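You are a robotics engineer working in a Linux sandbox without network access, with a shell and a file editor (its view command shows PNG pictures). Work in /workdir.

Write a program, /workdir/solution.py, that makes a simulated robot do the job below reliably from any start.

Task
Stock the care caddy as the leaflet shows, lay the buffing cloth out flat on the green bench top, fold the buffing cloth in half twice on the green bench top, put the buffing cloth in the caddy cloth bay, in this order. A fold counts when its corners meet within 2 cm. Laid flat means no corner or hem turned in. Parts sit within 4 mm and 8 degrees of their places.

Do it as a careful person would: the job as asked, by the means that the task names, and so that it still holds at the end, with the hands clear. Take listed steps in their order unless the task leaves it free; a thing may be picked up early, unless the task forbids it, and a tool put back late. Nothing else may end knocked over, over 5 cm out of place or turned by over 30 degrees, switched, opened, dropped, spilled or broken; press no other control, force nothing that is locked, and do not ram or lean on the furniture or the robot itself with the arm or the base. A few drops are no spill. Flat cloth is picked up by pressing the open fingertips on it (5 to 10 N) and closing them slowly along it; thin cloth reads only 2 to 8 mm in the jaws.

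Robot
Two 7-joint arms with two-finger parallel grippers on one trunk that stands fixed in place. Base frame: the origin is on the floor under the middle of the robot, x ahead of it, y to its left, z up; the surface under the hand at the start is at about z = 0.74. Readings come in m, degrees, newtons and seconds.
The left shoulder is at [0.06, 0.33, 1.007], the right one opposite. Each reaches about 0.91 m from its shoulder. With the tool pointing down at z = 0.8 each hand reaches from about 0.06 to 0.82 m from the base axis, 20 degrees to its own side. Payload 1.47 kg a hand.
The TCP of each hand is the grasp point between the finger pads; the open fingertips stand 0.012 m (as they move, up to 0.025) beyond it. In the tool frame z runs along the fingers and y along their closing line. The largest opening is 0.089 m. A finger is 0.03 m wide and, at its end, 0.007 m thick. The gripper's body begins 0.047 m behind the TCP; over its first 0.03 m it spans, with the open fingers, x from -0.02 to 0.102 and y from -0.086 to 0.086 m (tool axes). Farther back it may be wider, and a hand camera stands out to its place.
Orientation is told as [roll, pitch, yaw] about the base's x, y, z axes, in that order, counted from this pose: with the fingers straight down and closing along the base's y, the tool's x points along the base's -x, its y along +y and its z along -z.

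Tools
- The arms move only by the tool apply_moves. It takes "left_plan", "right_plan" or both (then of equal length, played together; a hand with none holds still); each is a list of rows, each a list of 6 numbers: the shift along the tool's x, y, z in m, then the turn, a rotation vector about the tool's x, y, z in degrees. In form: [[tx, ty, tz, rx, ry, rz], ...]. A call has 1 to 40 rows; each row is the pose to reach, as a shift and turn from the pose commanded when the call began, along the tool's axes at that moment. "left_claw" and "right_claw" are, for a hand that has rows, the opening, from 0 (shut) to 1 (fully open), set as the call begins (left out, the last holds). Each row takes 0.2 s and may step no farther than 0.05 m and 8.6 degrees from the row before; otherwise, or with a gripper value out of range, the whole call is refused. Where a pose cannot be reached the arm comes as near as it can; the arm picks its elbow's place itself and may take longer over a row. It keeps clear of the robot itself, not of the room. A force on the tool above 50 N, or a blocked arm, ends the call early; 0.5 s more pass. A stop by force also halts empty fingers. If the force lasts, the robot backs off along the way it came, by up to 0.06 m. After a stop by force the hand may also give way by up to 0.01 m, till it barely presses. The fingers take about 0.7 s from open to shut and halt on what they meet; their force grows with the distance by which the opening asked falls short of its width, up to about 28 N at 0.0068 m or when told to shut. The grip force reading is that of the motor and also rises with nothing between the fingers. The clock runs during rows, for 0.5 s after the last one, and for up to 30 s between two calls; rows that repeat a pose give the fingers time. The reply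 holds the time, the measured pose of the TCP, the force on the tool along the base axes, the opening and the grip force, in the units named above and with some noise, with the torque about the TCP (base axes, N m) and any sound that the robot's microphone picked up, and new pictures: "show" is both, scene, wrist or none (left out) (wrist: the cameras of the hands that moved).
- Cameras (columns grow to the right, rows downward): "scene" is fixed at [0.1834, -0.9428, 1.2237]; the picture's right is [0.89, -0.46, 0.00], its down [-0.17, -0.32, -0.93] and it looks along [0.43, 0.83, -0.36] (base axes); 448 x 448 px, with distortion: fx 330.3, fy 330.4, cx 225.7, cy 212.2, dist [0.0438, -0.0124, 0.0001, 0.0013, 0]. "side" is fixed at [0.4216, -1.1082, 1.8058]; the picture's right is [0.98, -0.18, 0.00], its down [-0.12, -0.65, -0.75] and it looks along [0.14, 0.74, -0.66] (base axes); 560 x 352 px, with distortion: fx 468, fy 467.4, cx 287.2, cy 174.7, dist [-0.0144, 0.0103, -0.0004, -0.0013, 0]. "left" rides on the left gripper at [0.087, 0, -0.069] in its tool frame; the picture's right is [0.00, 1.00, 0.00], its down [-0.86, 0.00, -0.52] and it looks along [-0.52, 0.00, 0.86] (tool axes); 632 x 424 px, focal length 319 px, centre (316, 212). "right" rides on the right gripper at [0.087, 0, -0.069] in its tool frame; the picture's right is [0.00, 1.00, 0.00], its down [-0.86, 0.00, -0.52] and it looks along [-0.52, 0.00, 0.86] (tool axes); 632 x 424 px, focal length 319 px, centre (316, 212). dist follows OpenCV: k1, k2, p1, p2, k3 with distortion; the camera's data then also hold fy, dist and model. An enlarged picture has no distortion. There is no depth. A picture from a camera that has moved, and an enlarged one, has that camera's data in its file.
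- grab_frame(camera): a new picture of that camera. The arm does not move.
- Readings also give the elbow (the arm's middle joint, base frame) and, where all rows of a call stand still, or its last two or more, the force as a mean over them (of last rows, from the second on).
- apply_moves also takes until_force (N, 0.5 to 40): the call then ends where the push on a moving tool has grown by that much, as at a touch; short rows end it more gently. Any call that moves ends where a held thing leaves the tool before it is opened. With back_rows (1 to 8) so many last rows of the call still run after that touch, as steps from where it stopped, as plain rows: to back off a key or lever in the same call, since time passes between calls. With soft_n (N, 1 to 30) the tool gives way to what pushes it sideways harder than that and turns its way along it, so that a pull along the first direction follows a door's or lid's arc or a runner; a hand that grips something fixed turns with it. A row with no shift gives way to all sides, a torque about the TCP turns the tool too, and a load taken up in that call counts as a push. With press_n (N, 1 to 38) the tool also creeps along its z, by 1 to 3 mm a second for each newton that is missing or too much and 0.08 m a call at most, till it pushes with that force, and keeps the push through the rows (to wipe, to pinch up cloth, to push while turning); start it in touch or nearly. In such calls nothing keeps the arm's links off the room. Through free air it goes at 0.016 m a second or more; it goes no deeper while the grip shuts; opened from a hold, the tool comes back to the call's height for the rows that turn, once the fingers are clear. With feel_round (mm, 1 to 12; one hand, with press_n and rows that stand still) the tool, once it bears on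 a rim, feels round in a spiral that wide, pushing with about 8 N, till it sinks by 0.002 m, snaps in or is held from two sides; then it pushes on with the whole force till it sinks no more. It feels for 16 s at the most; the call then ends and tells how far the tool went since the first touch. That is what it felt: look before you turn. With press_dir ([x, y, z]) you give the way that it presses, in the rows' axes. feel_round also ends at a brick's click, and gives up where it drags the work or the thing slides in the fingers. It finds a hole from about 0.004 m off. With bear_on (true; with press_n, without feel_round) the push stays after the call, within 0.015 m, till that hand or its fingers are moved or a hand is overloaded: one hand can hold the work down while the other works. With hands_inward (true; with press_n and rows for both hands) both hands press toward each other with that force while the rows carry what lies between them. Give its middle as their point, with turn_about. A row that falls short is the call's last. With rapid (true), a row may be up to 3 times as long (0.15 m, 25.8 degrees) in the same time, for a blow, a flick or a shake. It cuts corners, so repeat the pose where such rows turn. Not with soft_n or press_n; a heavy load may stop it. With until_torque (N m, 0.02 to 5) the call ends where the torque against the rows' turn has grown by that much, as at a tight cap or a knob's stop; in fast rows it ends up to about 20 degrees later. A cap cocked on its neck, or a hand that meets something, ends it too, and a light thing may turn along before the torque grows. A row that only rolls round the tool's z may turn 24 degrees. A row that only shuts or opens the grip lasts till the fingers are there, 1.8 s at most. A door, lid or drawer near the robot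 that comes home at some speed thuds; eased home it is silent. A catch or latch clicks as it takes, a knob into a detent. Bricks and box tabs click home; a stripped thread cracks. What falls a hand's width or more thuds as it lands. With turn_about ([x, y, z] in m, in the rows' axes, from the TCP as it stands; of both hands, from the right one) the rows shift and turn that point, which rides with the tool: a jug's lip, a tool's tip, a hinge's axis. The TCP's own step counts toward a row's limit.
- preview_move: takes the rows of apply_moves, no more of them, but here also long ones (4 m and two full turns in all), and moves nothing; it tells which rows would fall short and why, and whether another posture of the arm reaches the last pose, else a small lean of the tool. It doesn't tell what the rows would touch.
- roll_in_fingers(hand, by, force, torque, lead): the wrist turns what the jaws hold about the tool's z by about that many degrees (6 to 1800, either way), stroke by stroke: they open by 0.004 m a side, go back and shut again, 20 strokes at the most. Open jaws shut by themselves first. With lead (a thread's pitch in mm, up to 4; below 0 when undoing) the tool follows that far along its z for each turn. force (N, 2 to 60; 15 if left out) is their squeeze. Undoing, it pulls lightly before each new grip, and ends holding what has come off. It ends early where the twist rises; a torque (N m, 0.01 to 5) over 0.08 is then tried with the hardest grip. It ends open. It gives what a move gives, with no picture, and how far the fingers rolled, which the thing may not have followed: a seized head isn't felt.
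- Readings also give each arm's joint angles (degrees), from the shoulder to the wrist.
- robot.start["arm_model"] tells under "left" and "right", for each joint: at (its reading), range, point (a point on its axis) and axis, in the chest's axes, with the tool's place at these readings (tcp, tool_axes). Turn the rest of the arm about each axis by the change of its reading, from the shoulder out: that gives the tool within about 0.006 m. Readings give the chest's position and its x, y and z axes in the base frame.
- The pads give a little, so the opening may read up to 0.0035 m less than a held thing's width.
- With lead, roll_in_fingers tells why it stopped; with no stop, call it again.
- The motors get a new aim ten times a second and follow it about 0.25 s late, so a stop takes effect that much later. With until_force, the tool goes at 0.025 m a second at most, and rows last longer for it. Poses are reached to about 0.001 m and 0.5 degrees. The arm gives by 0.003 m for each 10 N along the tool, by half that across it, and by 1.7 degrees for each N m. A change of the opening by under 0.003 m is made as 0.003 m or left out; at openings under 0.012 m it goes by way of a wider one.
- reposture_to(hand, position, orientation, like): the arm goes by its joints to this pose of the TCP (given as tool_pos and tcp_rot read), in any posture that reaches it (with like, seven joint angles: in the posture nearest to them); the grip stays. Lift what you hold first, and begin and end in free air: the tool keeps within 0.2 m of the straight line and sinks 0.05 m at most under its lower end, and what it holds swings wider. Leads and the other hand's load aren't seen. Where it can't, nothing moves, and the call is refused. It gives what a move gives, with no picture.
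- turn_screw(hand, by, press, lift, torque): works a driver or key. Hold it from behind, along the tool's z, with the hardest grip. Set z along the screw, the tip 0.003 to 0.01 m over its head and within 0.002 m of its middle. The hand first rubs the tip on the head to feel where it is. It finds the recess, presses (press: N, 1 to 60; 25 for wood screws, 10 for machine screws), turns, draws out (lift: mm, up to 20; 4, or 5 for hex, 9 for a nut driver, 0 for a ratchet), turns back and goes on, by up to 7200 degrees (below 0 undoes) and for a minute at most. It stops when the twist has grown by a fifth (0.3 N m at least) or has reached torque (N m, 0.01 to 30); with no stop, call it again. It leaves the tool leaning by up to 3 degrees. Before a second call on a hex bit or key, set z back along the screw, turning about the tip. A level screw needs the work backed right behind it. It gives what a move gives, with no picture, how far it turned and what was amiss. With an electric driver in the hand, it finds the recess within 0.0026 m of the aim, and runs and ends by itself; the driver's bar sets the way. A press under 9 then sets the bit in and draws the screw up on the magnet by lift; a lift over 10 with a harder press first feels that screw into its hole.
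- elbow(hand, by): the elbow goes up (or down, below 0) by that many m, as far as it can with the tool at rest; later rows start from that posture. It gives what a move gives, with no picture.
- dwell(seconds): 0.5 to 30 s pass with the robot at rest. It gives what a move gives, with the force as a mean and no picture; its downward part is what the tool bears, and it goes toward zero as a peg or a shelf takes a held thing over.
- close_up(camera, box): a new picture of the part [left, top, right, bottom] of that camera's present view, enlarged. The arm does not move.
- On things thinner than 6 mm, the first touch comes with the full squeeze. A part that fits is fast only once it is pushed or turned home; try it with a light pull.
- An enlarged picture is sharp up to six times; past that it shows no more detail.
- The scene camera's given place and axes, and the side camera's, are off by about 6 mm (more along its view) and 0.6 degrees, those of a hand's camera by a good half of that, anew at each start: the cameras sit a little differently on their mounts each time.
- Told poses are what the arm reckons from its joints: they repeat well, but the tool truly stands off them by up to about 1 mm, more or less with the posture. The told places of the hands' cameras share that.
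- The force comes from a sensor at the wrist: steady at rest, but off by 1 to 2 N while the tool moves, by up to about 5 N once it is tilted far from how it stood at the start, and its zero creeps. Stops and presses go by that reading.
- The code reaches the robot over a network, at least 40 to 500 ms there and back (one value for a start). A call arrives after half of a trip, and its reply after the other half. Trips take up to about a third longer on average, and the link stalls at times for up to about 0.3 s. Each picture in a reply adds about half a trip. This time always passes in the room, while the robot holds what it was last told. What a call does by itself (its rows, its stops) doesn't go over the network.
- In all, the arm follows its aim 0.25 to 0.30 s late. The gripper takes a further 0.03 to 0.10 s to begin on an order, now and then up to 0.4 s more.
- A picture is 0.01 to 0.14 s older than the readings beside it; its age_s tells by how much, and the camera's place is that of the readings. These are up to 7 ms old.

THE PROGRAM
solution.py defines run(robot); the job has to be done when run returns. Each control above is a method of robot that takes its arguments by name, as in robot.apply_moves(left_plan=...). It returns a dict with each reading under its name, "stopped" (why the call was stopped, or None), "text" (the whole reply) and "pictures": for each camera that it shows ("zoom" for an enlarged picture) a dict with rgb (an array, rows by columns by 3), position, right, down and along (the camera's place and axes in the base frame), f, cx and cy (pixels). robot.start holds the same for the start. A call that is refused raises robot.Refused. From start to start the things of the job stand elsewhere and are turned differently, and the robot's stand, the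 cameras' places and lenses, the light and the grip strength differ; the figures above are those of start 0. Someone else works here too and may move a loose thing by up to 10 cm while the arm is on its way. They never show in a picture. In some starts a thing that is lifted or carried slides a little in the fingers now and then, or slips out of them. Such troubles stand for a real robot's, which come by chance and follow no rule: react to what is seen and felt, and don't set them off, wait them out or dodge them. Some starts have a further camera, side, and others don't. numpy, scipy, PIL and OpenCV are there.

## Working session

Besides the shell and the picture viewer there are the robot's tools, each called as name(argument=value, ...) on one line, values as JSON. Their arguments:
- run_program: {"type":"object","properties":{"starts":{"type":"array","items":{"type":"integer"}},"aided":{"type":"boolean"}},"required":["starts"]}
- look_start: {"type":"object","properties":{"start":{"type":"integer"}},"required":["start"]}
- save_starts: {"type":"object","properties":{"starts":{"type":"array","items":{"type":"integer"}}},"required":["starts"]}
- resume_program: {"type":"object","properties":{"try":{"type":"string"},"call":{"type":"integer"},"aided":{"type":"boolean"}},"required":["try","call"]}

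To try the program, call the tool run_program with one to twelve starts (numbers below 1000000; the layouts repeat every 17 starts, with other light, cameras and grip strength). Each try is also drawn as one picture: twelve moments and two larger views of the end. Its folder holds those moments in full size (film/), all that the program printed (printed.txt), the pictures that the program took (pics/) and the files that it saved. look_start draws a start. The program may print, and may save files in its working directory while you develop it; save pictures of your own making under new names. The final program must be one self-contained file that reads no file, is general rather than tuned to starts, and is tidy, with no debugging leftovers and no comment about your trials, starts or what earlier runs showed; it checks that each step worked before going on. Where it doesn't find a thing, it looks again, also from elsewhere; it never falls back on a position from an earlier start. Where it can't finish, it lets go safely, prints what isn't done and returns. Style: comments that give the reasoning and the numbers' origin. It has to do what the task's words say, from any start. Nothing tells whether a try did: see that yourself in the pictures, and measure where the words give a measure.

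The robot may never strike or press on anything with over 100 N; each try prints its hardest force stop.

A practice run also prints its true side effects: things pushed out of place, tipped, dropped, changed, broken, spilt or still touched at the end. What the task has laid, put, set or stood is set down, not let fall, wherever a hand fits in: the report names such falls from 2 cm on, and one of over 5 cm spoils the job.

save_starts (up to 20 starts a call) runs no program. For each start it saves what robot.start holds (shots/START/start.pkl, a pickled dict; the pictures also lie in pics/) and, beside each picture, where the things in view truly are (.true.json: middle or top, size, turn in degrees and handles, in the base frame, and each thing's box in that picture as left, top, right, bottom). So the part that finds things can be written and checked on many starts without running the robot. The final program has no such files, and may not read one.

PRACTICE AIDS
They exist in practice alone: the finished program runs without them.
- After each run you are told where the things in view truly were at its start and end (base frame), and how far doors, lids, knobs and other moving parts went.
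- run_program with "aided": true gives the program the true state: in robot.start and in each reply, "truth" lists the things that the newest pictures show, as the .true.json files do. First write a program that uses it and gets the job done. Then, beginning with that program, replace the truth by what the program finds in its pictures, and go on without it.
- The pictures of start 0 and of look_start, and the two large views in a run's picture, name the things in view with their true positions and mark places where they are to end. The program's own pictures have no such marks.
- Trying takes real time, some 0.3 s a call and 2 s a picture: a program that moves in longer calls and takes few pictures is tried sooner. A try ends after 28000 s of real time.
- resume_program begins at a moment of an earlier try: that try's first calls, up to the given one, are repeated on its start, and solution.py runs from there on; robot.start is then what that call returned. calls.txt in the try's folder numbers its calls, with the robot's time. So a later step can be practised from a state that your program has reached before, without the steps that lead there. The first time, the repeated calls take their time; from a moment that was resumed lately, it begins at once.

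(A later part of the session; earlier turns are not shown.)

```bash
cd /workdir && sed -n 1,440p dev/g_cloth.py
```

```text
# ---------------------------------------------------------------------------
# Handling the cloth
# ---------------------------------------------------------------------------
def fingertips(point, rot):
    """The hand's pose with its nearly shut fingertips at that point. When it leans,
    the tips (0.03 by 0.024 m) come lowest with one corner, so that goes there."""
    low = -np.sign(rot[2, 0]) * rot[:, 0]
    corner = at(min(0.011, 0.065 * abs(low[2])) * low, 0.014 * low[2] - 0.012 * abs(rot[2, 1]))
    return point - tip_length(0.01) * rot[:, 2] - corner, rot


def part_of(paths, first, last):
    return {hand: path[first:last] for hand, path in paths.items()}


class Fingers:
    """Plans and makes the hands' moves with the cloth. A path is a list of poses: above the
    place where the fingers take hold, on that place, and then on to where they let go."""

    BITE = 0.045        # the fingers are set down this far apart: a much shorter span will not buckle
    PRESS = 7.0         # N, of the 5 to 10 that the task gives
    WIDE, FIRM = 0.061, 13.0        # the same for two layers: they take a longer span, and the lower one more grip
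    LIGHT = 2.5         # N: too little to drag the lower of two layers along
    BESIDE = 0.008      # a finger that is to miss the cloth is set down this far from its edge
    BARE = 0.001        # the jaws read more than this on any cloth,
    PLEAT = 0.0018      # more than this on a pleat,
    SINGLE = 0.0037     # and no more than this on a pleat of one layer
    DOUBLE = 0.0028     # and more than this on a pleat of two
    LAYER = 0.0014      # the height of a layer under a fingertip
    # For a scoop of so many layers: the push (N), the most that the hand is tipped (radians), and the
    # range of the jaws' reading. The edge comes up as a pleat or, half as thick, upright.
    SCOOPS = {1: (5, 0.03, 0.0012, 0.0048), 2: (7, 0.12, 0.0023, 0.0068), 4: (10, 0.035, 0.005, 0.02)}
    BENT = np.radians(36)       # an elbow that is bent less leaves the arm no reach in reserve

    def __init__(self, bench):
        self.bench, self.rig = bench, bench.rig
        self.front = bench.caddy.pose[0] - 0.25 if bench.front is None else bench.front
        self.holding = []       # the hands that have the cloth

    def fingertip(self, hand):
        pos, rot = self.rig.pose(hand)
        return pos + tip_length(0.01) * rot[:, 2]

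    def held(self, hands=None):
        return all(self.rig.opening(hand) > self.BARE for hand in hands or self.holding)

    # -- planning -----------------------------------------------------------------------
    def clear(self, pose, opening):
        hand, (pos, rot) = hand_points(opening, 0.02), pose
        # `fingertips` has reckoned with the length of the shut fingers.
        pos = pos + (tip_length(0.01) - tip_length(opening)) * rot[:, 2]
        points = pos + hand @ rot.T
        # The caddy's place is known to some 3 mm; a finger that is lower than its rim keeps twice that from it.
        rim = self.bench.caddy.distance(at((0, 0), Caddy.TOP - 0.008) + points[points[:, 2] < Caddy.TOP - 0.006] * (1, 1, 0))
        return (self.bench.clearance(hand, [(pos + 0.004 * UP, rot)]) > 0.002 and rim.min(initial=1) > 0.006
                and all(block.distance(points).min() > 0.012 for block in self.rig.obstacles))

    def reach(self, hand, point, yaw, opening, partner, least):
        """The pose with the fingertips at the point, leant as little as its reach and the room allow; or None. To press
        on the cloth both fingertips have to be level, so there it leans only about the closing line. With the other hand close by
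        at the heading `partner`, the wrist leans away from it, by `least` degrees at least; and away from the trunk, to spare the elbow."""
        rig, outward = self.rig, at(point - self.rig.chain[hand].shoulder, 0)
        toward = bearing(outward) + 180 * (np.linalg.norm(outward) < 0.45) if partner is None else partner
        tilt = 0 if partner is None else np.radians(np.interp(point[0], (0.2, 0.4), (30, 0))) * abs(heading(partner)[1])
        if point[2] < self.bench.caddy.height(point) + 0.003:
            toward, tilt = yaw + 180 * (abs(wrap(toward - yaw)) > 90), 0
        for lean in range(least, 41, 10):
            pose = fingertips(point, turn(heading(90), tilt) @ attitude(yaw, lean, toward))
            q = rig.chain[hand].posture(*pose, rig.SWIVELS[hand][0])
            if q is None or q[3] < self.BENT or rig.off_the_room(*rig.chain[hand].spheres(q)) < 0.012:
                continue
            if rig.slack({hand: q}, [hand]) > 0.04 and self.clear(pose, opening):
                return pose
        return None

    def route(self, hand, points, yaw, turned=0.0, openings=(BITE, 0.02), partner=None, least=0, turning=(1, 3)):
        """The path on which a hand comes down on the first point and goes through the others, turning by so many degrees
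        between the two poses that `turning` numbers; or None. The openings are those at the first point and at the last."""
        poses = []
        aside = (0, -0.07 * (hand == "right" and "left" in self.holding), 0)     # from under the left forearm
        for i, point in enumerate([at(points[0], HOVER - 0.04) + aside] + points):
            by = np.interp(i, turning, (0, turned))
            opening = openings[0] if i < 2 else openings[1] if i == len(points) else 0.01
            lean = np.broadcast_to(least, len(points) + 1)[i]
            poses.append(self.reach(hand, point, yaw + by, opening, None if partner is None else partner + by, lean))
            if poses[-1] is None or points[0][0] < self.front + 0.005:
                return None
        return poses

    def routes(self, hand, points, closing, *args, **options):
        """The paths for fingers that close along that heading, with the camera on either side; the more upright first."""
        yaws = sorted((closing + 90, closing - 90), key=lambda yaw: abs(wrap(yaw - 205)))
        routes = filter(None, (self.route(hand, points, yaw, *args, **options) for yaw in yaws))
        return sorted(routes, key=lambda poses: round(poses[1][1][2, 2], 1))

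    def plan(self, routes):
        """Of each hand's routes, the first that go together, and the joint angles to begin them with."""
        for order in sorted(itertools.product(*(range(len(r)) for r in routes.values())), key=sum):
            paths = {hand: routes[hand][i] for hand, i in zip(routes, order)}
            joints = self.rig.rehearse(paths)
            if joints is not None:
                return paths, joints
        return None

    def plan_for_one(self, points, *args, **options):
        """A plan for the hand that stays more upright on its way through the points; or None."""
        options = [(round(path[1][1][2, 2] + path[-1][1][2, 2], 2), hand, path) for hand in HANDS[::-1]
                   for path in self.routes(hand, points, *args, **options)]
        for _, hand, path in sorted(options, key=lambda o: o[0]):
            self.bench.park(OTHER[hand])
            plan = self.plan({hand: [path]})
            if plan is not None:
                return plan
        return None

    # -- taking hold ----------------------------------------------------------------------
    def bring(self, paths, joints, bite):
        """Bring the fingertips, that far open, to 0.02 m above the paths' second poses."""
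        bench, rig = self.bench, self.rig
        hands = [hand for hand in HANDS[::-1] if hand in paths]

        def travel(order):
            for hand in order:
                for raised in (0, 0.15, 0):
                    bench.travel(hand, (paths[hand][0][0] + raised * UP, paths[hand][0][1]), grip=bite)
                    if rig.swing_elbow(hand, joints[hand]) and not raised:
                        break

        try:
            travel(hands)
        except Failed:      # the hand that came first is in the other's way
            if self.holding:
                raise
            bench.park("right")
            travel(hands[::-1])
        rig.play(self.above(paths, bite, 0.02), step=0.03)

    @staticmethod
    def above(paths, bite, height):
        return {hand: [(path[1][0] + (height + tip_length(bite) - tip_length(0.01)) * UP, path[1][1])] for hand, path in paths.items()}

    def touch(self, paths, bite, press):
        self.rig.play(self.above(paths, bite, 0.003), step=0.005, until_force=4)
        self.holding = self.holding + list(paths)
        self.rig.grip(list(paths), bite, rows=4, press_n=press)

    def press_on(self, paths, joints, bite, press):
        """Set the open fingertips on the cloth, at the paths' second poses."""
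        self.bring(paths, joints, bite)
        self.touch(paths, bite, press)

    def pinch(self, paths, joints, press, thickest=1.0):
        """Pinch up the cloth from above. False, with the cloth smoothed down again and the hands
        clear, if a hand has nothing, or only the bare hem, which would slip out; or too much."""
        rig, hands = self.rig, list(paths)
        self.press_on(paths, joints, self.BITE, press)
        rig.grip(hands, 0.0, rows=5, press_n=press)
        self.debug("shut", hands)
        empty = [hand for hand in hands if rig.opening(hand) <= self.PLEAT]
        if empty and press == self.LIGHT:
            for opening in (self.BITE, 0.0):
                rig.grip(empty, opening, rows=5, press_n=self.PRESS)
            self.debug("shut", hands)
        if all(self.PLEAT < rig.opening(hand) <= thickest for hand in hands):
            return True
        rig.grip(hands, self.BITE, rows=4, press_n=3)
        self.lift_off(hands)
        return False

    def pinch_double(self, paths, joints, first):
        """Take both layers of the strip by its middle line. The first hand pinches at the fold, which ties the two, pressing hard till
        they have buckled. Raised a little, the strip stands up as a level ridge, one layer nested in the other. The other hand
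        closes on that in the air: on the bench it would draw in more of the upper layer. False, with the hands clear, if it fails."""
        rig, second, still = self.rig, OTHER[first], {first: np.zeros(3)}
        self.bring(paths, joints, self.WIDE)
        rig.grip(second, FULL_OPENING)
        self.debug("before", [])
        self.touch({first: paths[first]}, self.WIDE, self.FIRM)
        self.slide(still, self.WIDE - np.array([0, 0.005, 0.013, 0.025]), self.FIRM)
        self.debug("ridge", [first])
        self.slide(still, np.linspace(self.WIDE - 0.025, 0.013, 3), 6)
        rig.grip(first, 0.0, rows=5, press_n=6)
        self.debug("shut", [first])
        if rig.opening(first) < self.DOUBLE:
            self.slide(still, np.linspace(0.012, self.WIDE + 0.01, 4), 5)
            self.lift_off()
            return False
        self.debug("pleat", [])
        rig.insist({first: paths[first][2:3]}, step=0.015)
        self.debug("tent", [first])
        self.holding, narrow = list(HANDS), self.variant("herd", 0.05)
        # The ridge tends to veer off the middle line. Set down on its flanks, the open fingers herd it back.
        rig.go(second, paths[second][2][0] - 0.04 * UP, paths[second][2][1], step=0.005, until_force=2, anyway=True)
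        self.debug("flanks", [second])
        self.slide({second: np.zeros(3)}, np.linspace(FULL_OPENING, narrow, 4), self.variant("herdn", 3))
        self.debug("herded", [second])

        def close_on_ridge(hand, opening, deeper):
            pos, rot = paths[hand][2]
            rig.grip(hand, opening, rows=2)
            rig.insist({hand: [(pos - deeper * UP, rot)]}, step=0.02)
            self.debug("astride", [hand])
            rig.grip(hand, 0.03, rows=1)
            rig.grip(hand, 0.0, rows=3)
            self.debug("shut", [hand])
            return rig.opening(hand) > self.PLEAT

        # A pleat that props the jaws open is doubled in itself. Let go, it springs into a plain one.
        if any(close_on_ridge(second, narrow, deeper) for deeper in (0, 0.01)):
            for hand, propped in ((first, 0.005), (second, 0.006)) * 2:
                if rig.opening(hand) > propped and self.held([OTHER[hand]]):
                    close_on_ridge(hand, 0.05, 0.005)
        self.debug("both", [])
        return True

    def slide(self, stays, openings, press, rotation=None):
        """Go from the first of these openings through the others, pressing on the cloth. Of each hand, the
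        finger on the side `stays` remains where it is. `rotation` gives the hand's axes at each opening."""
        rig = self.rig
        for before, opening in zip(openings, openings[1:]):
            paths = {}
            for hand, stay in stays.items():
                pos, rot = rig.pose(hand)
                side, after = np.sign(rot[:, 1] @ stay) / 2, rot if rotation is None else rotation(hand, opening)
                finger = pos + rot @ (0, side * before, tip_length(before))
                paths[hand] = [(finger - after @ (0, side * opening, tip_length(opening)), after)]
            rig.play(paths, step=0.011, grip=opening, hold=1, anyway=True, press_n=press)

    def scoop_point(self, edge, inward, taken):
        return at(edge + (taken - self.BESIDE) / 2 * inward, self.bench.caddy.height(edge + taken * inward))

    def scoop(self, plan, inwards, taken, layers):
        """Pinch up all the layers at an edge; from above, a pinch gets the top one alone. One finger holds them down, and
        the other, set on the bench beside the edge, pushes them up into a pleat. False, with the hands clear, if that fails."""
        rig, bite, (paths, joints), hands = self.rig, taken + self.BESIDE, plan, list(inwards)
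        press, steepest, thinnest, thickest = self.SCOOPS[layers]

        def tipped(hand, opening):
            """So that the outer finger stays on the bench, lower than the inner one by the layers' height."""
            angle = min(layers * self.LAYER / (opening + 0.007), steepest)
            return turn(np.cross(inwards[hand], UP), angle) @ paths[hand][1][1]

        down = {hand: [path[0], (path[1][0] + tip_length(bite) * (path[1][1] - tipped(hand, bite))[:, 2], tipped(hand, bite))]
                for hand, path in paths.items()}
        self.press_on(down, joints, bite, press)
        self.slide(inwards, np.linspace(bite, 0, int(bite / 0.01) + 2), press, tipped)
        rig.grip(hands, 0, rows=4, press_n=press)
        self.debug("scoop", hands)
        # The hem may butt on the outer finger and prop the jaws open. Met aslant, it folds.
        for hand, twist in itertools.product(hands, (20, -20)):
            if rig.opening(hand) > thickest:
                rig.grip(hand, 0.02, rows=3, press_n=2)
                rot = turn(UP, np.radians(twist)) @ tipped(hand, 0.02)
                rig.go(hand, self.fingertip(hand) - tip_length(0.01) * rot[:, 2], rot, anyway=True)
                rig.grip(hand, 0, rows=5, press_n=press)
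                self.debug("scoop", [hand])
        if all(thinnest < rig.opening(hand) <= thickest for hand in hands):
            return True
        self.undo(inwards, taken)
        return False

    def undo(self, inwards, taken):
        """Open from a scoop as it was shut, which spreads the pleat out again."""
        self.slide(inwards, np.linspace(0.012, taken + self.BESIDE + 0.01, 4), 3)
        self.lift_off()

    def stroke(self, strokes, press=5):
        """For each hand a point and a heading: one finger holds the cloth down there, and
        the other strokes it that way as the hand opens. False if that is out of reach."""
        openings = (0.013, 0.033, 0.052, 0.068, 0.08, FULL_OPENING)
        routes = {hand: self.routes(hand, [point, point + 0.038 * heading(way)], way, openings=(openings[0], openings[-1]))
                  for hand, (point, way) in strokes.items()}
        if "right" not in strokes and routes["left"]:
            self.bench.park("right")
        plan = self.plan(routes)
        if plan is None:
            return False
        self.debug("wipe", [], *[(*point[:2], way / 1e3) for point, way in strokes.values()])
        stays = {hand: -heading(way) for hand, (_, way) in strokes.items()}

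        def tipped(hand, opening):
            """So that the finger that holds is lower, and bears more, than the one that strokes."""
            return turn(np.cross(UP, stays[hand]), min(0.0012 / (opening + 0.007), 0.03)) @ plan[0][hand][1][1]

        paths = {hand: [above, (pos + tip_length(0.01) * (rot - tipped(hand, 0))[:, 2], tipped(hand, 0))]
                 for hand, (above, (pos, rot), _) in plan[0].items()}
        self.press_on(paths, plan[1], bite=openings[0], press=press)
        self.slide(stays, openings, press, tipped)
        self.lift_off()
        return True

    def feel(self, plan):
        """The heights of the shut fingertips pressed on each place of the path. Each layer under them adds to it."""
        rig, ((hand, path),), heights = self.rig, plan[0].items(), []
        self.press_on(*plan, bite=0.0, press=5)
        for pos, rot in path[1:]:
            if heights:
                rig.insist({hand: [(rig.pose(hand)[0] + 0.03 * UP, rot), (pos + 0.03 * UP, rot), (pos + 0.012 * UP, rot)]}, step=0.03)
                rig.go(hand, pos, rot, step=0.005, until_force=4, anyway=True)
            rig.grip(hand, 0.0, rows=5, press_n=5)
            heights.append(rig.pose(hand)[0][2] - pos[2])
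        self.lift_off()
        return heights

    # -- carrying and letting go ----------------------------------------------------------
    def carry(self, paths, step=0.02):
        """Move the hands that hold the cloth. Where it slips from one, they go on all the same:
        every path ends with the cloth on the bench, well back from the edge."""
        for _ in range(3):
            if not self.rig.prepare(paths):
                raise Failed("the arms have no clear way with the cloth")
            stopped = self.rig.play(paths, step=step)["stopped"]
            self.debug("carried", list(paths))
            if not stopped:
                return
            if self.held():
                break
            paths = part_of(paths, -2, None)
        raise Failed("an arm was stopped with the cloth")

    def unroll(self, paths, pat=False):
        """Open a little, and go on to the paths' last poses: the finger that trails pushes the pleat over."""
        hands = list(paths)
        self.debug("laid", hands)
        self.rig.grip(hands, 0.02, rows=2)
        self.rig.insist(part_of(paths, -1, None), step=0.01)
        if pat:
            self.rig.grip(hands, 0.02, rows=6, press_n=self.PRESS)
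        self.lift_off(hands)

    def lift_off(self, hands=None):
        rig, hands = self.rig, hands or self.holding
        self.holding = [hand for hand in self.holding if hand not in hands]
        paths = {}
        for hand in hands:
            # A wrist at full stretch cannot rise; leaning the fingers outward brings it nearer.
            pos, rot = rig.pose(hand)
            lean = np.clip(np.radians(55) - rig.joints()[hand][3], 0, 0.2)
            paths[hand] = [(pos + 0.05 * UP, turn(unit(np.cross(pos - rig.chain[hand].shoulder, UP)), lean) @ rot)]
        rig.insist(paths, step=0.02)

    def set_down(self):
        """Lower what the hands still hold onto the bench, and let it go."""
        rig = self.rig
        for hand in self.holding:
            pos, rot = rig.pose(hand)
            path = {hand: [fingertips(at((max(pos[0], self.front + 0.1), pos[1]), self.bench.caddy.height(pos) + 0.02), rot)]}
            if path[hand][0][0][2] < pos[2] and rig.prepare(path):
                rig.play(path, step=0.02, until_force=8)
        if self.holding:
            rig.grip(self.holding, self.BITE, rows=2)
            self.lift_off()


class Cloth(Fingers):
    """Lays the cloth flat, folds it and puts it away, with a look at it between any two moves.

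    A pinch leaves a pleat in the jaws. So a hem is always carried over the rest of the cloth, which then trails
    behind the hands, and they go on when they have opened: the pleat unrolls forward, and no hem stays turned in."""

    HANGING = SIDE - Fingers.BITE               # from a pinch at a hem, so much hangs; the rest is in the jaws
    DRAWN = SIDE * np.sqrt(2) - Fingers.BITE    # and so much from a pinch at a corner
    ROUND = 900         # s: opening an untidy fold, laying the cloth flat and folding it again may take so long
    PATIENCE = 5000     # s on the robot's clock; for the last round of it, an untidy second fold is put away too

    def __init__(self, bench):
        super().__init__(bench)
        # The cloth's place is on the green top between the caddy and the wall, with room for a finger
        # all round. `near` is the x of its near hem, where the elbows still bend well, and `right` the y of its right one.
        self.near = max(self.front + 0.033, 0.29)
        self.right = 0.05 + max(bench.caddy.point((s * Caddy.HALF[0], Caddy.HALF[1]), 0)[1] for s in (1, -1))
        self.middle = np.array([self.near + SIDE / 2, self.right + SIDE / 2, BENCH])
        # Drawn up over the bench's edge, 0.02 m in front of the green top, a hanging hem is combed
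        # straight. The hands lower it at this x, as far out as the robot's own stand leaves room.
        self.edge = max(self.front - 0.055, 0.19)
        self.aside = max(self.right - 0.13, 0)      # close to its shoulder, the left arm is cramped any farther left
        self.spot = self.middle + (0.06, 0.03, 0)      # where to look for it first
        self.spent = []         # since it was last moved: points by which it could not be taken,
        self.wiped = []         # where it was wiped (from its middle) with its area before that,
        self.shifts = 0         # how often it has been slid along,
        self.misses = 0         # and how often a scoop has been tried at it
        self.known = []         # where its own corners are known to lie
        self.cornered = []      # the hands that hold it by one of its own corners, the surest last
        self.joins = 0          # how often a hand has reached for it since both were free
        self.way = heading(0)   # the way along which it was last trailed
        self.rest = None        # the path on which a hand that has kept its hold would have let go
        self.opened = False     # whether it lay mostly open already before it was last laid
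        self.folds = None       # how often it has been folded since it lay flat; None if it is in disorder
        self.spines = []        # the ways that its folds face

    def moved(self, spot):
        self.spot, self.rest = spot, None
        self.spent, self.wiped, self.known, self.shifts, self.misses = [], [], [], 0, 0

    # -- seeing -------------------------------------------------------------------
    def viewpoint(self, hand, spot):
        """A pose of that hand whose camera has the spot half a metre below it and 8 degrees
        above its axis, which is the middle of what the fingers leave free; or None."""
        own = -1 if hand == "left" else 1
        options = itertools.product((0, 0.08, 0.16, 0.24), (20, 30, 40, 10), (0.52, 0.45), 180 + own * np.array([0, 25, 50]))
        options = sorted(options, key=lambda o: np.hypot(o[0], 0.008 * (o[1] - 24)) - o[2])
        # The robot itself keeps a hand's camera farther from the other forearm than the model does.
        for room, (aside, lean, height, yaw) in itertools.product((0.09, 0.05) if self.holding else (0.05,), options):
            rot = attitude(yaw, lean, yaw + 180)
            eye = at(spot, BENCH + height) + height * np.tan(np.radians(lean - 23)) * heading(yaw) + aside * heading(yaw + 90 * own)
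            pose = eye - rot @ CAMERA_AT, rot
            joints = next(self.rig.postures({hand: pose}, choices=1, room=room), None)
            if joints is not None and joints[hand][3] > self.BENT:
                return pose
        return None

    def hover(self, spot):
        """Bring a free hand's camera over the spot; the right one's is the better known. Gives that hand."""
        for hand in HANDS[::-1]:
            if hand not in self.holding:
                if not self.holding:
                    self.bench.park(OTHER[hand])
                pose = self.viewpoint(hand, spot)
                if pose is not None:
                    self.bench.travel(hand, pose, grip=FULL_OPENING, hold=1)
                    return hand
        raise Failed("no hand can get its camera over the cloth")

    def outline(self, hand, view, z):
        rig, other = self.rig, OTHER[hand]
        pos, rot = rig.pose(other)
        arm = [pos + box_points(box, 0.05) @ rot.T for box in hand_boxes(rig.opening(other))]
        arm += [centre + radius * np.vstack([np.eye(3), -np.eye(3)]) * 1.3
                for centre, radius in zip(*rig.chain[other].spheres(rig.joints()[other])) if radius]
        mask = view.without(arm, base=self.bench.mask(view))
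        pixels = Outline.paint(view, mask, view.without([self.bench.caddy.corners()], base=np.ones_like(mask)) == 0)
        return None if pixels is None else Outline(view, pixels, mask, z)

    def look(self):
        """The cloth's outline, from above and enlarged."""
        rig = self.rig
        for spot in (self.spot, self.middle, self.middle + (0.1, 0.15, 0), self.middle + (0, -0.25, 0)):
            for last in (False, False, True):
```

```bash
cd /workdir && sed -n '441,$p' dev/g_cloth.py
```

```text
                z = self.bench.caddy.height(spot) + (0.002, 0.004, 0.008)[self.folds or 0]      # the height of its edges
                hand = self.hover(spot)
                view = hand_view(rig, hand)
                outline = self.outline(hand, view, z)
                if outline is None:
                    break
                if outline.whole or last or self.holding or np.linalg.norm((outline.middle - spot)[:2]) < 0.02:
                    self.spot = outline.middle
                    rows, columns = np.nonzero(outline.pixels)
                    box = np.clip([columns.min() - 14, rows.min() - 14, columns.max() + 14, rows.max() + 14],
                                  0, view.rgb.shape[1::-1] * 2)
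                    view = hand_view(rig, hand, rig.call("close_up", camera=hand, box=box.tolist()))
                    return self.outline(hand, view, z) or outline
                spot = outline.middle
        raise Failed("the cloth is not to be seen")

    def neat(self, outline, folds):
        """Whether this is the outline of the cloth lying flat (0), or in half once or twice. A hem
        turned in makes a side short. Corners 0.02 m apart make a side of the fold 0.01 m long."""
        corners, stray = outline.quadrangle()
        sides = np.linalg.norm(corners - np.roll(corners, 1, 0), axis=1)
        sizes = SIDE * np.array([(1, 1, 1, 1), (1, 0.5, 1, 0.5), (0.5, 0.5, 0.5, 0.5)][folds])
        off = min(np.abs(sides - np.roll(sizes, shift)).max() for shift in (0, 1))
        skew = abs(np.linalg.norm(corners[0] - corners[2]) - np.linalg.norm(corners[1] - corners[3]))
        if folds == 2 and self.in_bay(outline):     # the bite at its fold leaves a hump, which draws that side in
            return outline.whole and 0.1 < sides.min() and sides.max() < SIDE / 2 + 0.016 and stray < 0.025
        return outline.whole and stray < (0.011, 0.016, 0.016)[folds] and off < (0.01, 0.014, 0.014)[folds] and skew < 0.02

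    def loose_corners(self, outline):
        """The corners of the folded cloth's outline at which its own corners lie: those away from the folds."""
        corners = outline.quadrangle()[0]
        return corners[np.argsort(corners @ sum(self.spines[:self.folds]))[:3 - self.folds]]

    def stacked(self, outline):
        """Whether all four layers reach into the loose corner, which no picture from above can
        tell. The fingertips are pressed on its last 0.014 m either way, and then farther in."""
        corners, (corner,) = outline.quadrangle()[0], self.loose_corners(outline)
        sides = sorted(corners - corner, key=np.linalg.norm)[1:3]
        ways = sorted(itertools.permutations(map(unit, sides)), key=lambda ways: abs(ways[0][0]))
        for inset, (along, across) in itertools.product((-0.001, 0.003, 0.007, 0.012), ways):       # a wall may be near
            point = at(corner + max(inset, 0.007) * along + inset * across, self.bench.caddy.height(outline.centre))
            plan = self.plan_for_one([point, point + 0.045 * along + 0.055 * across], bearing(along), openings=(0.0, 0.0))
            if plan is not None:
                edge, within = self.feel(plan)
                self.debug("felt", [], (edge * 10, within * 10))
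                return edge > within - 0.00045      # under that push a layer is about 1 mm thick
        return True

    def tips(self, outline):
        """The outline's tips. Where a fold ends it may look like a corner, so what is known counts for more."""
        tips = outline.tips()
        for tip in tips if len(self.known) else ():
            tip.merit = 1.0 if np.linalg.norm((self.known - tip.point)[:, :2], axis=1).min() < 0.025 else 0.1 * tip.merit
        return tips

    # -- finding two corners of a hem -----------------------------------------------------
    def trails(self, hand):
        """Ways for the fingertips to trail the hanging cloth across the bench, the best first."""
        high, head = BENCH + self.DRAWN + 0.02, at((max(self.near + 0.19, 0.5), self.right + 0.315), BENCH + 0.016)
        tail = at((max(self.near + 0.08, 0.42), self.right - 0.035), high)
        if hand == "right":
            return [[at(self.middle + (0, 0.1, 0), high), at(tail + (0.05, 0.05, 0), head[2])]]
        return [[tail, head - (0.06, 0, 0)]]

    def draw_out(self, outline):
        """One hand lifts the cloth by what looks most like a corner, and trails it across the bench.
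        The left one keeps its hold then; the right one only brings it within the other's reach."""
        def rating(tip):
            tries = sum(np.linalg.norm(tip.point - point) < 0.02 for point in self.spent)
            return tip.merit + 3 * np.linalg.norm(tip.point - outline.centre) - 1.5 * tries

        places = [(tip.point, bearing(tip.inward), tip.merit) for tip in sorted(self.tips(outline), key=rating, reverse=True)]
        for hand in HANDS:
            self.bench.park(OTHER[hand])
            for (place, inward, merit), trail, askew in itertools.product(places[:5] + [(outline.centre, 0, 0)],
                                                                          self.trails(hand), (0, 45, -45, 90)):
                point = outline.bite(place, inward + askew, self.BITE)
                if point is None:
                    continue
                point[2] = self.bench.caddy.height(point)
                points = [point, at(point, BENCH + 0.2)] + trail
                routes = [self.route(hand, points, inward + askew + side, wrap(170 - inward - askew - side)) for side in (90, -90)]
                plan = self.plan({hand: sorted(filter(None, routes), key=lambda path: round(path[1][1][2, 2], 1))})
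                if plan is None:
                    continue
                self.debug("trail", [], place, (askew / 1e3, merit, len(trail) / 1e3))
                self.spent.append(place)
                if self.pinch(*plan, self.LIGHT):
                    self.way, self.cornered = unit(at(trail[-1] - trail[0], 0)), [hand] * bool(merit > 0.5)
                    self.joins, self.opened = 0, False
                    self.moved(at(trail[-1] - 0.19 * self.way, BENCH))
                    self.carry(part_of(plan[0], 2, None), step=0.04)
                    self.debug("trailed", [hand])
                    if hand == "right":
                        self.set_down()
                return
        raise Failed("no hand can get at the cloth")

    def take_second(self, outline):
        """One hand holds the cloth, which has trailed behind it. What trailed farthest is one of its own corners,
        and lies smooth: the other hand takes that, and both lay it down. Hung from any point and such a corner,
        the cloth lands as a triangle. Its apex is the corner next to that one, so the second time they have a hem."""
        (keeper,), taker, self.joins = self.holding, OTHER[self.holding[0]], self.joins + 1
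        held = at(self.fingertip(keeper), outline.z)
        tips = sorted((tip for tip in outline.tips() if np.linalg.norm(tip.point - held) > 0.165),
                      key=lambda tip: (tip.point - held) @ self.way - 0.08 * tip.merit)
        self.debug("drawn", [keeper], *[(tip.merit, np.linalg.norm(tip.point - held), (held - tip.point) @ self.way) for tip in tips[:4]])
        for tip in tips[:2] if self.held() and outline.area < 0.64 * SIDE ** 2 and self.joins < 6 else ():
            tries = sum(np.linalg.norm(tip.point - point) < 0.03 for point in self.spent)
            plan = tries < 2 and (held - tip.point) @ self.way > 0.09 and self.join_plan(outline, tip)
            if plan:
                paths, joints = plan
                self.debug("join", [], tip.point, (tip.merit,))
                self.spent.append(tip.point)
                self.carry({keeper: paths[keeper][1:2]})
                self.rig.swing_elbow(keeper, joints[keeper])
                if self.pinch({taker: paths[taker]}, joints, self.LIGHT, thickest=1.0 if tries else self.SINGLE):
                    self.cornered.append(taker)
                    self.stretch_and_lay(paths)
                return
        self.bench.park(taker)
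        if self.rest and self.held():
            self.unroll(self.rest)
        self.set_down()

    def join_plan(self, outline, tip):
        """A plan for the free hand to take that tip, and for both to lay the cloth; or None."""
        rig, (keeper,), taker = self.rig, self.holding, OTHER[self.holding[0]]
        held, yaw = at(self.fingertip(keeper), BENCH + 0.012), bearing(-rig.pose(keeper)[1][:, 0])
        line = bearing(tip.point - held) + 180 * (keeper == "right")        # from the left hand to the right one
        if self.rest and np.linalg.norm(tip.point - held) < 0.3:
            twist, courses = self.twist(tip, line), self.courses(heading(0))
            closings = [self.closing(tip, line, askew) + twist for askew in (0, 45)]
        else:
            # The half of the triangle that hangs nearer to the robot will lie on top. The pleat is made along its hem.
            twist, end = 0, np.clip(self.near + 0.21, 0.53, 0.65)
            courses = [(self.edge, end - back, 0.18) for back in (0, 0.03)]       # 0.18 m of a triangle hang
            courses += [(max(end - back - 0.22, self.near - 0.02), end - back) for back in (0, 0.03)]
            closings = [line + by * (1 if taker == "right" else -1) for by in (-45, 0, 90)]
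        pinches = [(outline.bite(tip.point, closing, self.BITE), closing) for closing in closings]
        pinches = sorted((p for p in pinches if p[0] is not None), key=lambda p: max(np.linalg.norm(p[0] - tip.point), 0.052))
        for (pinch, closing), least in itertools.product(pinches, (0, 10)):
            lean = {"partner": line + 180 * (taker == "right") + twist, "least": least} if least else {}
            if not self.plan({keeper: [[rig.pose(keeper)] * 2], taker: self.routes(taker, [at(pinch, BENCH)], closing, **lean)}):
                continue
            ends, turned = {keeper: held, taker: at(pinch, BENCH)}, wrap(-90 - line)
            for course in courses:
                points = self.lay_points([ends[hand] for hand in HANDS], *course)
                taking = self.routes(taker, points[taker], closing, turned - twist, **lean)
                keeping = (self.route(keeper, points[keeper], yaw, turned + by, (0.01, 0.02)) for by in (0, 35, -35))
                plan = taking and self.plan({keeper: [path[1:2] + path[1:] for path in keeping if path], taker: taking})
                if plan:
                    return plan
        return None

    # -- laying it out flat -----------------------------------------------------------
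    def pairs(self, outline):
        """Pairs of tips that may be the ends of a hem, one for the left hand and one for the right; the likeliest first."""
        rated, mostly_open = [], outline.area > 0.6 * SIDE ** 2
        for a, b in itertools.permutations(self.tips(outline), 2):
            way, length = unit(b.point - a.point), np.linalg.norm(b.point - a.point)
            if way[1] > 0.15 or length < 0.16:
                continue
            angles = np.degrees(np.arccos(np.clip([a.inward @ way, -b.inward @ way], -1, 1)))
            angles *= np.sign(cross2(way, np.array([a.inward, b.inward]))) * np.sign(cross2(way, outline.centre - a.point))
            across = cross2(way, outline.points - a.point[:2])
            beyond = min(across.max(), -across.min())       # a hem has all of the cloth on one side
            hem = np.exp(-(max(abs(length - 0.28) - 0.02, 0) / 0.03) ** 2 - (((angles - 45) / 40) ** 2).sum() - (beyond / 0.05) ** 2)
            merits = (0.1 + a.merit) * (0.1 + b.merit)
            if mostly_open:
                # Laid by its near hem, it is turned over, and what was tucked under
                # comes out. A side that lies straight and is short ends at a fold.
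                merits *= (1 - 0.7 * unit((a.point + b.point) / 2 - outline.centre)[0]) * np.interp(length, (0.245, 0.275), (0.15, 1))
            tries = sum(np.linalg.norm(tip.point - point) < 0.03 for tip in (a, b) for point in self.spent)
            if hem > 0.01 if mostly_open else hem > 0.15 and max(a.merit, b.merit) > 0.5 and tries < 2:
                rated.append((merits * hem * 0.6 ** tries * (1 - 0.3 * way[1]), a, b))
        return [pair for _, *pair in sorted(rated, key=lambda r: -r[0])]

    def courses(self, way):
        """Courses on which to lay the cloth along that way, the best first: the x at which it begins to
        come down, and the x at which the fingertips land. As far apart as what hangs, they land it taut."""
        courses = [(self.near + back, self.near + back + travel) for back, travel in ((0, 0.25), (0, 0.22), (0.02, 0.2), (0.03, 0.16))]
        if way[0] < 0:
            return [(end + 0.06, start + 0.08) for start, end in courses]
        return [(self.edge, self.near + 0.24), (self.edge, self.near + 0.21)] + courses

    def lay_points(self, pinches, start, end, hanging=HANGING):
        """Where the fingertips go that pinch at these points. Side by side they lift
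        the cloth till it hangs free, and trail it on that course into its place."""
        left, right = pinches
        way, lap = np.sign(end - start), start < self.front
        stages = [(max(start, self.near), self.HANGING + 0.028)]
        stages += [(start, self.HANGING + 0.028), (start, hanging - 0.05)] if lap else [(start + 0.005 * way, self.HANGING + 0.01)]
        stages += [(end, max(self.HANGING - abs(end - start), 0) + 0.035), (end, 0.016), (end + 0.075 * way, 0.009)]
        span = np.linalg.norm(right - left) * heading(90)
        y = self.right + 0.015 - max(span[1] - 0.26, 0) / 2
        stages = [np.array([x, y - self.aside * (x < end), BENCH + z]) for x, z in stages]
        shift = stages[0] + span / 2 - (left + right) / 2
        return {hand: [point, at(point + 0.25 * shift, BENCH + 0.12)] + [stage + side * span for stage in stages]
                for hand, point, side in zip(HANDS, pinches, (1, 0))}

    @staticmethod
    def twist(tip, line):
        """By how much the hem at an own corner runs off the line between the hands."""
        return (tip.merit > 0.3) * np.clip(wrap(bearing(tip.inward) - line - 45, 90), -30, 30)

    @staticmethod
    def closing(tip, line, askew):
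        """The heading along which the fingers close at an end of a hem. Pleats that run along the hem
        let the cloth hang as a plain sheet; the more they are `askew` to it, the more they turn its sides in."""
        return line + np.copysign(90 - askew, wrap(bearing(tip.inward) - line, 180))

    def lay_plan(self, outline, tips, askew, course):
        """A plan for laying the cloth by these tips, or None."""
        line = bearing(tips[1].point - tips[0].point)
        twists = [self.twist(tip, line) for tip in tips]
        closings = [self.closing(tip, line, askew) + twist for tip, twist in zip(tips, twists)]
        pinches = [outline.bite(tip.point, closing, self.BITE) for tip, closing in zip(tips, closings)]
< truncated lines 219-256 >
...      def widened(by):
            return {"left": [(p + (0, by, 0), r) for p, r in paths["left"][3:]], "right": paths["right"][3:]}

        def possible(paths):
            return all(self.clear(pose, 0.02) for pose in paths["left"][-3:]) and rig.rehearse(paths, choices=4)

        self.carry(part_of(paths, 2, 4), step=0.03)
        most = min(1.3 * SIDE - (pos[1] - paths["right"][3][0][1]), 0.2)
        most = next((by for by in np.arange(most, 0, -0.02) if possible(widened(by))), 0.0)
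        if most and self.held() and rig.prepare({"left": widened(most)["left"][:1]}):
            rig.go("left", pos + (0, most, 0), rot, step=0.005, until_force=2.0)
        self.debug("stretched", HANDS)
        # Eased by 4 mm, the hem lands straight but not under strain.
        paths = widened(max(rig.pose("left")[0][1] - pos[1] - 0.004, 0))
        rig.prepare(paths)
        self.carry(part_of(paths, 0, -2), step=0.03)
        self.carry(part_of(paths, -2, -1))
        cornered = [hand for hand in self.cornered if self.PLEAT < rig.opening(hand) < self.SINGLE + 0.001]
        hem = len(cornered) == 2 and np.linalg.norm(self.fingertip("left") - self.fingertip("right")) < SIDE - 0.01
        self.cornered = [] if hem else cornered[-1:]
        self.rest = {hand: paths[hand] for hand in self.cornered}
        self.unroll({hand: paths[hand] for hand in HANDS if hand not in self.cornered})

    def shift(self, outline, leeway):
        """Slide the cloth into its place and square it up, under two fingertips set wide apart. False if it is there, give or take
        the leeway (twice that toward the open sides). Once folded, it is turned with its fold to the right, so that the hands can
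        take it side by side, and its loose corners will lie away from the bottles."""
        centre, _, angle = cv2.minAreaRect(outline.points.astype(np.float32))
        turned = wrap(self.variant("face", -90) - bearing(outline.side(self.spines[0])[1])) if self.folds else -wrap(angle, 90)
        off = np.array([outline.points.min(0) + SIDE / 2, outline.points.max(0) - SIDE / 2]) - self.middle[:2]
        if self.shifts > 2 or off[0].min() > -leeway and off[1].max() < 2 * leeway and (not self.folds or abs(turned) < 20):
            return False
        centre, opening = at(centre, BENCH), 0.07
        way = unit(self.middle - centre)
        # They stand ahead of its middle, so that most of it is pulled.
        for ahead, closing in itertools.product((0,) if self.folds else (0.06, 0), (90 - turned / 2, -turned / 2)):
            points = [centre + ahead * way, self.middle + turn(UP, np.radians(turned)) @ (ahead * way)]
            plan = self.plan_for_one(points, closing, turned, (opening, opening), turning=(1, 2))
            if plan is not None:
                (hand, (_, start, end)), = plan[0].items()
                self.debug("shift", [], self.middle - centre, (turned / 1e3,))
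                self.spot, self.shifts = self.middle, self.shifts + 1
                self.spines = [turn(UP, np.radians(turned)) @ spine for spine in self.spines]
                self.press_on(*plan, bite=opening, press=5)
                self.rig.go(hand, self.rig.pose(hand)[0] + end[0] - start[0], end[1], step=0.01, degrees=3, anyway=True, press_n=5)
                self.lift_off()
                return True
        return False

    def wipe(self, outline):
        """Wipe out what hems show turned in, two at once if both hands get there. One finger holds the cloth
        down; the other goes outward as the hand opens, meets the hem and pushes it over. That draws ridges
        out too. False if nothing shows but where it was wiped in vain, or if it was twice in a row."""
        vain = [places for places, area in self.wiped if outline.area < area + 0.015 * SIDE ** 2]
        flaps = [(point, way) for point, way in outline.flaps()
                 if len(vain) < 2 and all(np.linalg.norm(point - outline.middle - place) > 0.05 for place in sum(vain, []))]
        options = [dict(zip(HANDS, pair)) for pair in itertools.permutations(flaps[:4], 2) if pair[0][0][1] > pair[1][0][1] + 0.17]
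        options += [{hand: flap} for flap in flaps for hand in HANDS[::-1]]
        for aside, strokes in itertools.product((0, 35, -35), options):
            if self.stroke({hand: (at(point, BENCH), way + aside) for hand, (point, way) in strokes.items()}):
                self.wiped.append(([point - outline.middle for point, _ in strokes.values()], outline.area))
                return True
        return False

    # -- folding and putting away -------------------------------------------------------
    def fold(self, outline):
        """Both hands pinch up the cloth's middle line at its ends, so each corner hangs straight below a hand. They draw the
        halves up over the bench's edge, which combs them together, and trail them down. Then the fold faces away from the robot."""
        hanging, middles = self.HANGING / 2, outline.middles()
        high, end = hanging + 0.03, self.near + hanging + 0.015
        stages = [(self.edge, high), (self.edge, hanging - 0.04), (end, 0.035), (end, 0.016), (end + 0.045, 0.01)]
        lines = [pair for ends in (middles[0::2], middles[1::2]) for pair in (ends, ends[::-1])]
        for left, right in sorted(((a, b) for a, b in lines if (a - b)[1] > -0.05), key=lambda ends: (ends[1] - ends[0])[1]):
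            line, half = unit(left - right), np.linalg.norm(left - right) / 2 - 0.017       # the fingers stand just within the sides
            # The half that will lie beneath is given a little more, which it takes up in the bend at the fingertips.
            centre, turned = at((left + right) / 2 + 0.001 * np.cross(UP, line), BENCH), wrap(90 - bearing(line))
            course = [at((x, self.right + 0.02 + half - self.aside * (x < end)), BENCH + z) for x, z in stages]
            course = [centre, centre + high * UP, (centre + high * UP + course[0]) / 2] + course
            across = [line, line, unit(line + heading(90))] + [heading(90)] * len(stages)
            plan = self.plan({hand: self.routes(hand, [point + side * way for point, way in zip(course, across)], -turned, turned, turning=(2, 4))
                              for hand, side in zip(HANDS, (half, -half))})
            if plan is not None:
                self.debug("fold", [], (turned / 1e3,))
                # A pleat that props the jaws open has taken in more on one side.
                if self.pinch(*plan, self.PRESS, thickest=self.SINGLE + 0.001 if self.misses < 3 else 1.0):
                    self.spines = [heading(0)]
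                    self.lay_fold(plan[0], course[-2])
                return True
        return False

    def fold_again(self, outline):
        """The strip is taken by its middle line too, and laid as in `fold`. The hands are so close that their wrists lean apart."""
        hanging, tent = (SIDE - self.WIDE) / 2, self.variant("tent", 0.055)
        high, end = hanging + 0.03, self.near + hanging + 0.015
        # The fingers keep low over the edge: the stiff lower half would bulge forward, if they left it room.
        stages = [(self.edge, high), (self.edge, 0.026), (self.front, 0.016), (end - 0.03, 0.016), (end, 0.027), (end + 0.053, 0.025)]
        first = "left" if self.spines[0][1] > 0 else "right"
        ends = {first: outline.side(self.spines[0])[0], OTHER[first]: outline.side(-self.spines[0])[0]}
        line = unit(ends["left"] - ends["right"])
        # The leaning fingertips bear on the first fold with their corners. The half that will
        # lie beneath is given a little more, which it takes up in the bend at the fingertips.
        left, right = (ends[hand] - side * (0.007 if hand == first else self.variant("inset2", 0.055)) * line for hand, side in zip(HANDS, (1, -1)))
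        centre, half = (left + right) / 2 + self.variant("bias2", 0.002) * np.cross(UP, line), np.linalg.norm(left - right) / 2
        course = [at((x, self.right + 0.03 + half - self.aside * (x < end - 0.03)), BENCH + z) for x, z in stages]
        course = [centre, centre + tent * UP, centre + high * UP] + course
        across, turned = [line] * 3 + [heading(90)] * len(stages), wrap(90 - bearing(line))
        points = {hand: [point + side * way for point, way in zip(course, across)] for hand, side in zip(HANDS, (half, -half))}
        # The ridge slopes down to the open side, so the hand there stays low, and leans with it.
        points[OTHER[first]][:2] = [at(points[OTHER[first]][0], BENCH + self.variant("low", 0.016))] * 2
        slope = {first: 0, OTHER[first]: self.variant("slope", 10) * (np.arange(len(course) + 1) < 3)}
        for least in (20, 25, 30):
            plan = self.plan({hand: self.routes(hand, points[hand], -turned, turned, (self.WIDE, 0.02), partner - turned, least + slope[hand], (3, 4))
                              for hand, partner in zip(HANDS, (-90, 90))})
            if plan is not None:
                self.debug("again", [], (turned / 1e3, least / 1e3))
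                if self.pinch_double(*plan, first):
                    self.spines = [heading(90 if first == "left" else -90), heading(0)]
                    self.lay_fold(part_of(plan[0], 1, None), course[-2])
                return True
        return False

    def lay_fold(self, paths, landing):
        self.folds += 1
        self.moved(at(landing - (0.05, 0, 0), BENCH))
        self.carry(part_of(paths, 2, -2), step=0.03)
        self.carry(part_of(paths, -2, -1))
        self.unroll(paths, pat=True)

    def put_away(self, outline):
        """Take the folded cloth by a deep bite at the fold that faces the caddy. Hanging, the layers would
        fan out. So it is slid in line with the bay, and trailed in over the rim as low as it can be."""
        self.bench.check_caddy()
        rig, caddy, taken = self.rig, self.bench.caddy, self.variant("taken3", 0.052)
        way = heading(np.degrees(caddy.pose[2]) - 90)
        # It goes 6 mm to the far right of the bay's middle, which leaves room to feel the loose corner.
        aim = caddy.point(Caddy.BAY, Caddy.BAY_FLOOR) + 0.006 * (way + np.cross(UP, way))
        rim, end = at(aim - (Caddy.BAY_HALF + 0.006) * way, Caddy.TOP), aim + (SIDE / 4 - taken) * way
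        # Beside the jaws the pleat droops by some 0.025 m, which has to clear the rim.
        course = [rim - 0.03 * way + 0.025 * UP, rim + 0.015 * way + 0.025 * UP, rim + 0.045 * way + 0.012 * UP,
                  end + 0.006 * way + 0.028 * UP, end + 0.02 * UP]
        for spine in sorted(self.spines, key=lambda spine: -spine @ way):
            edge, out = outline.side(spine)
            point = self.scoop_point(edge, -out, taken)
            held = at(edge - taken * out, point[2] + 0.01)
            in_line = at(rim + min((held - rim) @ way, -0.1) * way, BENCH + 0.012)
            plan = self.plan_for_one([point, held, in_line] + course, bearing(out), wrap(bearing(way) - bearing(out)),
                                     (taken + self.BESIDE, 0.02), turning=(2, 3))
            if plan is not None:
                (hand, path), = plan[0].items()
                self.debug("away", [], edge, (len(plan[0].get("left", ())) / 1e3, bearing(out) / 1e3))
                if self.scoop(plan, {hand: -out}, taken, 4):
                    self.moved(aim)
                    self.spines = [turn(UP, np.radians(bearing(way) - bearing(out))) @ spine for spine in self.spines]
                    self.carry({hand: path[2:]})
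                    self.debug("laid", self.holding)
                    # Leant back, the hand opens clear of the bottles, and the pleat's far side is free to spring out.
                    leant = turn(np.cross(way, UP), np.radians(self.variant("back", 28))) @ path[-1][1]
                    pos = fingertips(end + self.variant("hi", 0.02) * UP, leant)[0]
                    rig.insist({hand: [(pos, leant)]}, step=0.01)
                    ahead = np.sign(leant[:, 1] @ way) * leant[:, 1]
                    rig.insist({hand: [(pos + 0.027 * ahead, leant)]}, step=0.03, grip=0.06, hold=2)
                    self.debug("opened", self.holding)
                    self.lift_off()
                return True
        return False

    def in_bay(self, outline):
        caddy = self.bench.caddy
        local = (np.c_[outline.points, np.zeros(len(outline.points))] - caddy.point(Caddy.BAY, 0)) @ turn(UP, caddy.pose[2])
        return np.abs(local).max() < Caddy.BAY_HALF + 0.002

    # -- the whole of it ----------------------------------------------------------------
    def advance(self, outline):
        """Make the move that this look calls for. True if none is left."""
        folds = self.folds or 0
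        if self.holding:
            self.take_second(outline)
            return False
        tidy = self.neat(outline, folds) and (folds < 2 or self.stacked(outline))
        if tidy or folds == 2 and self.time_left() < self.ROUND and outline.area < SIDE ** 2 / 3:
            if folds == 2 and self.in_bay(outline):
                if not tidy:
                    print("Not done: the cloth is folded and in its bay, but its corners may be over 2 cm apart.")
                return True
            if folds < 2 and self.shift(outline, 0.022):
                return False
            self.folds, self.misses = folds, self.misses + 1
            moved = self.misses < 5 and (self.fold, self.fold_again, self.put_away)[folds](outline)
        else:
            moved = (not folds and outline.area > (0.72 if self.opened else 0.85) * SIDE ** 2
                     and (self.shift(outline, 0.03 if outline.whole else 0.005) or self.wipe(outline)))
        if not moved:       # a fold that came out untidy, or lies out of reach, is opened and laid flat again
            if folds and outline.area < 1.15 * SIDE ** 2 / 2 ** folds:
                self.known = self.loose_corners(outline)
            self.folds = None
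            if folds or not (self.lay_out(outline) or outline.area > 0.6 * SIDE ** 2 and self.shift(outline, 0.022)):
                self.draw_out(outline)
        return False

    def time_left(self):
        return self.PATIENCE - self.rig.now["clock"]

    def stow(self):
        troubles = 0        # in a row
        while troubles < 8 and self.time_left() > (0 if self.folds is None else -self.ROUND / 3):
            try:
                outline = self.look()
                self.debug("sides", [], outline)
                if self.advance(outline):
                    return
                troubles = 0
            except (Failed, self.rig.robot.Refused, ValueError, cv2.error) as trouble:      # the last two: an outline that fits nothing
                print(f"With the cloth: {trouble}.")
                troubles += 1
                with contextlib.suppress(Failed, self.rig.robot.Refused):
                    self.set_down()
                self.bench.stand_back()
        self.set_down()
        raise Failed("the cloth is not folded and in its bay")
```

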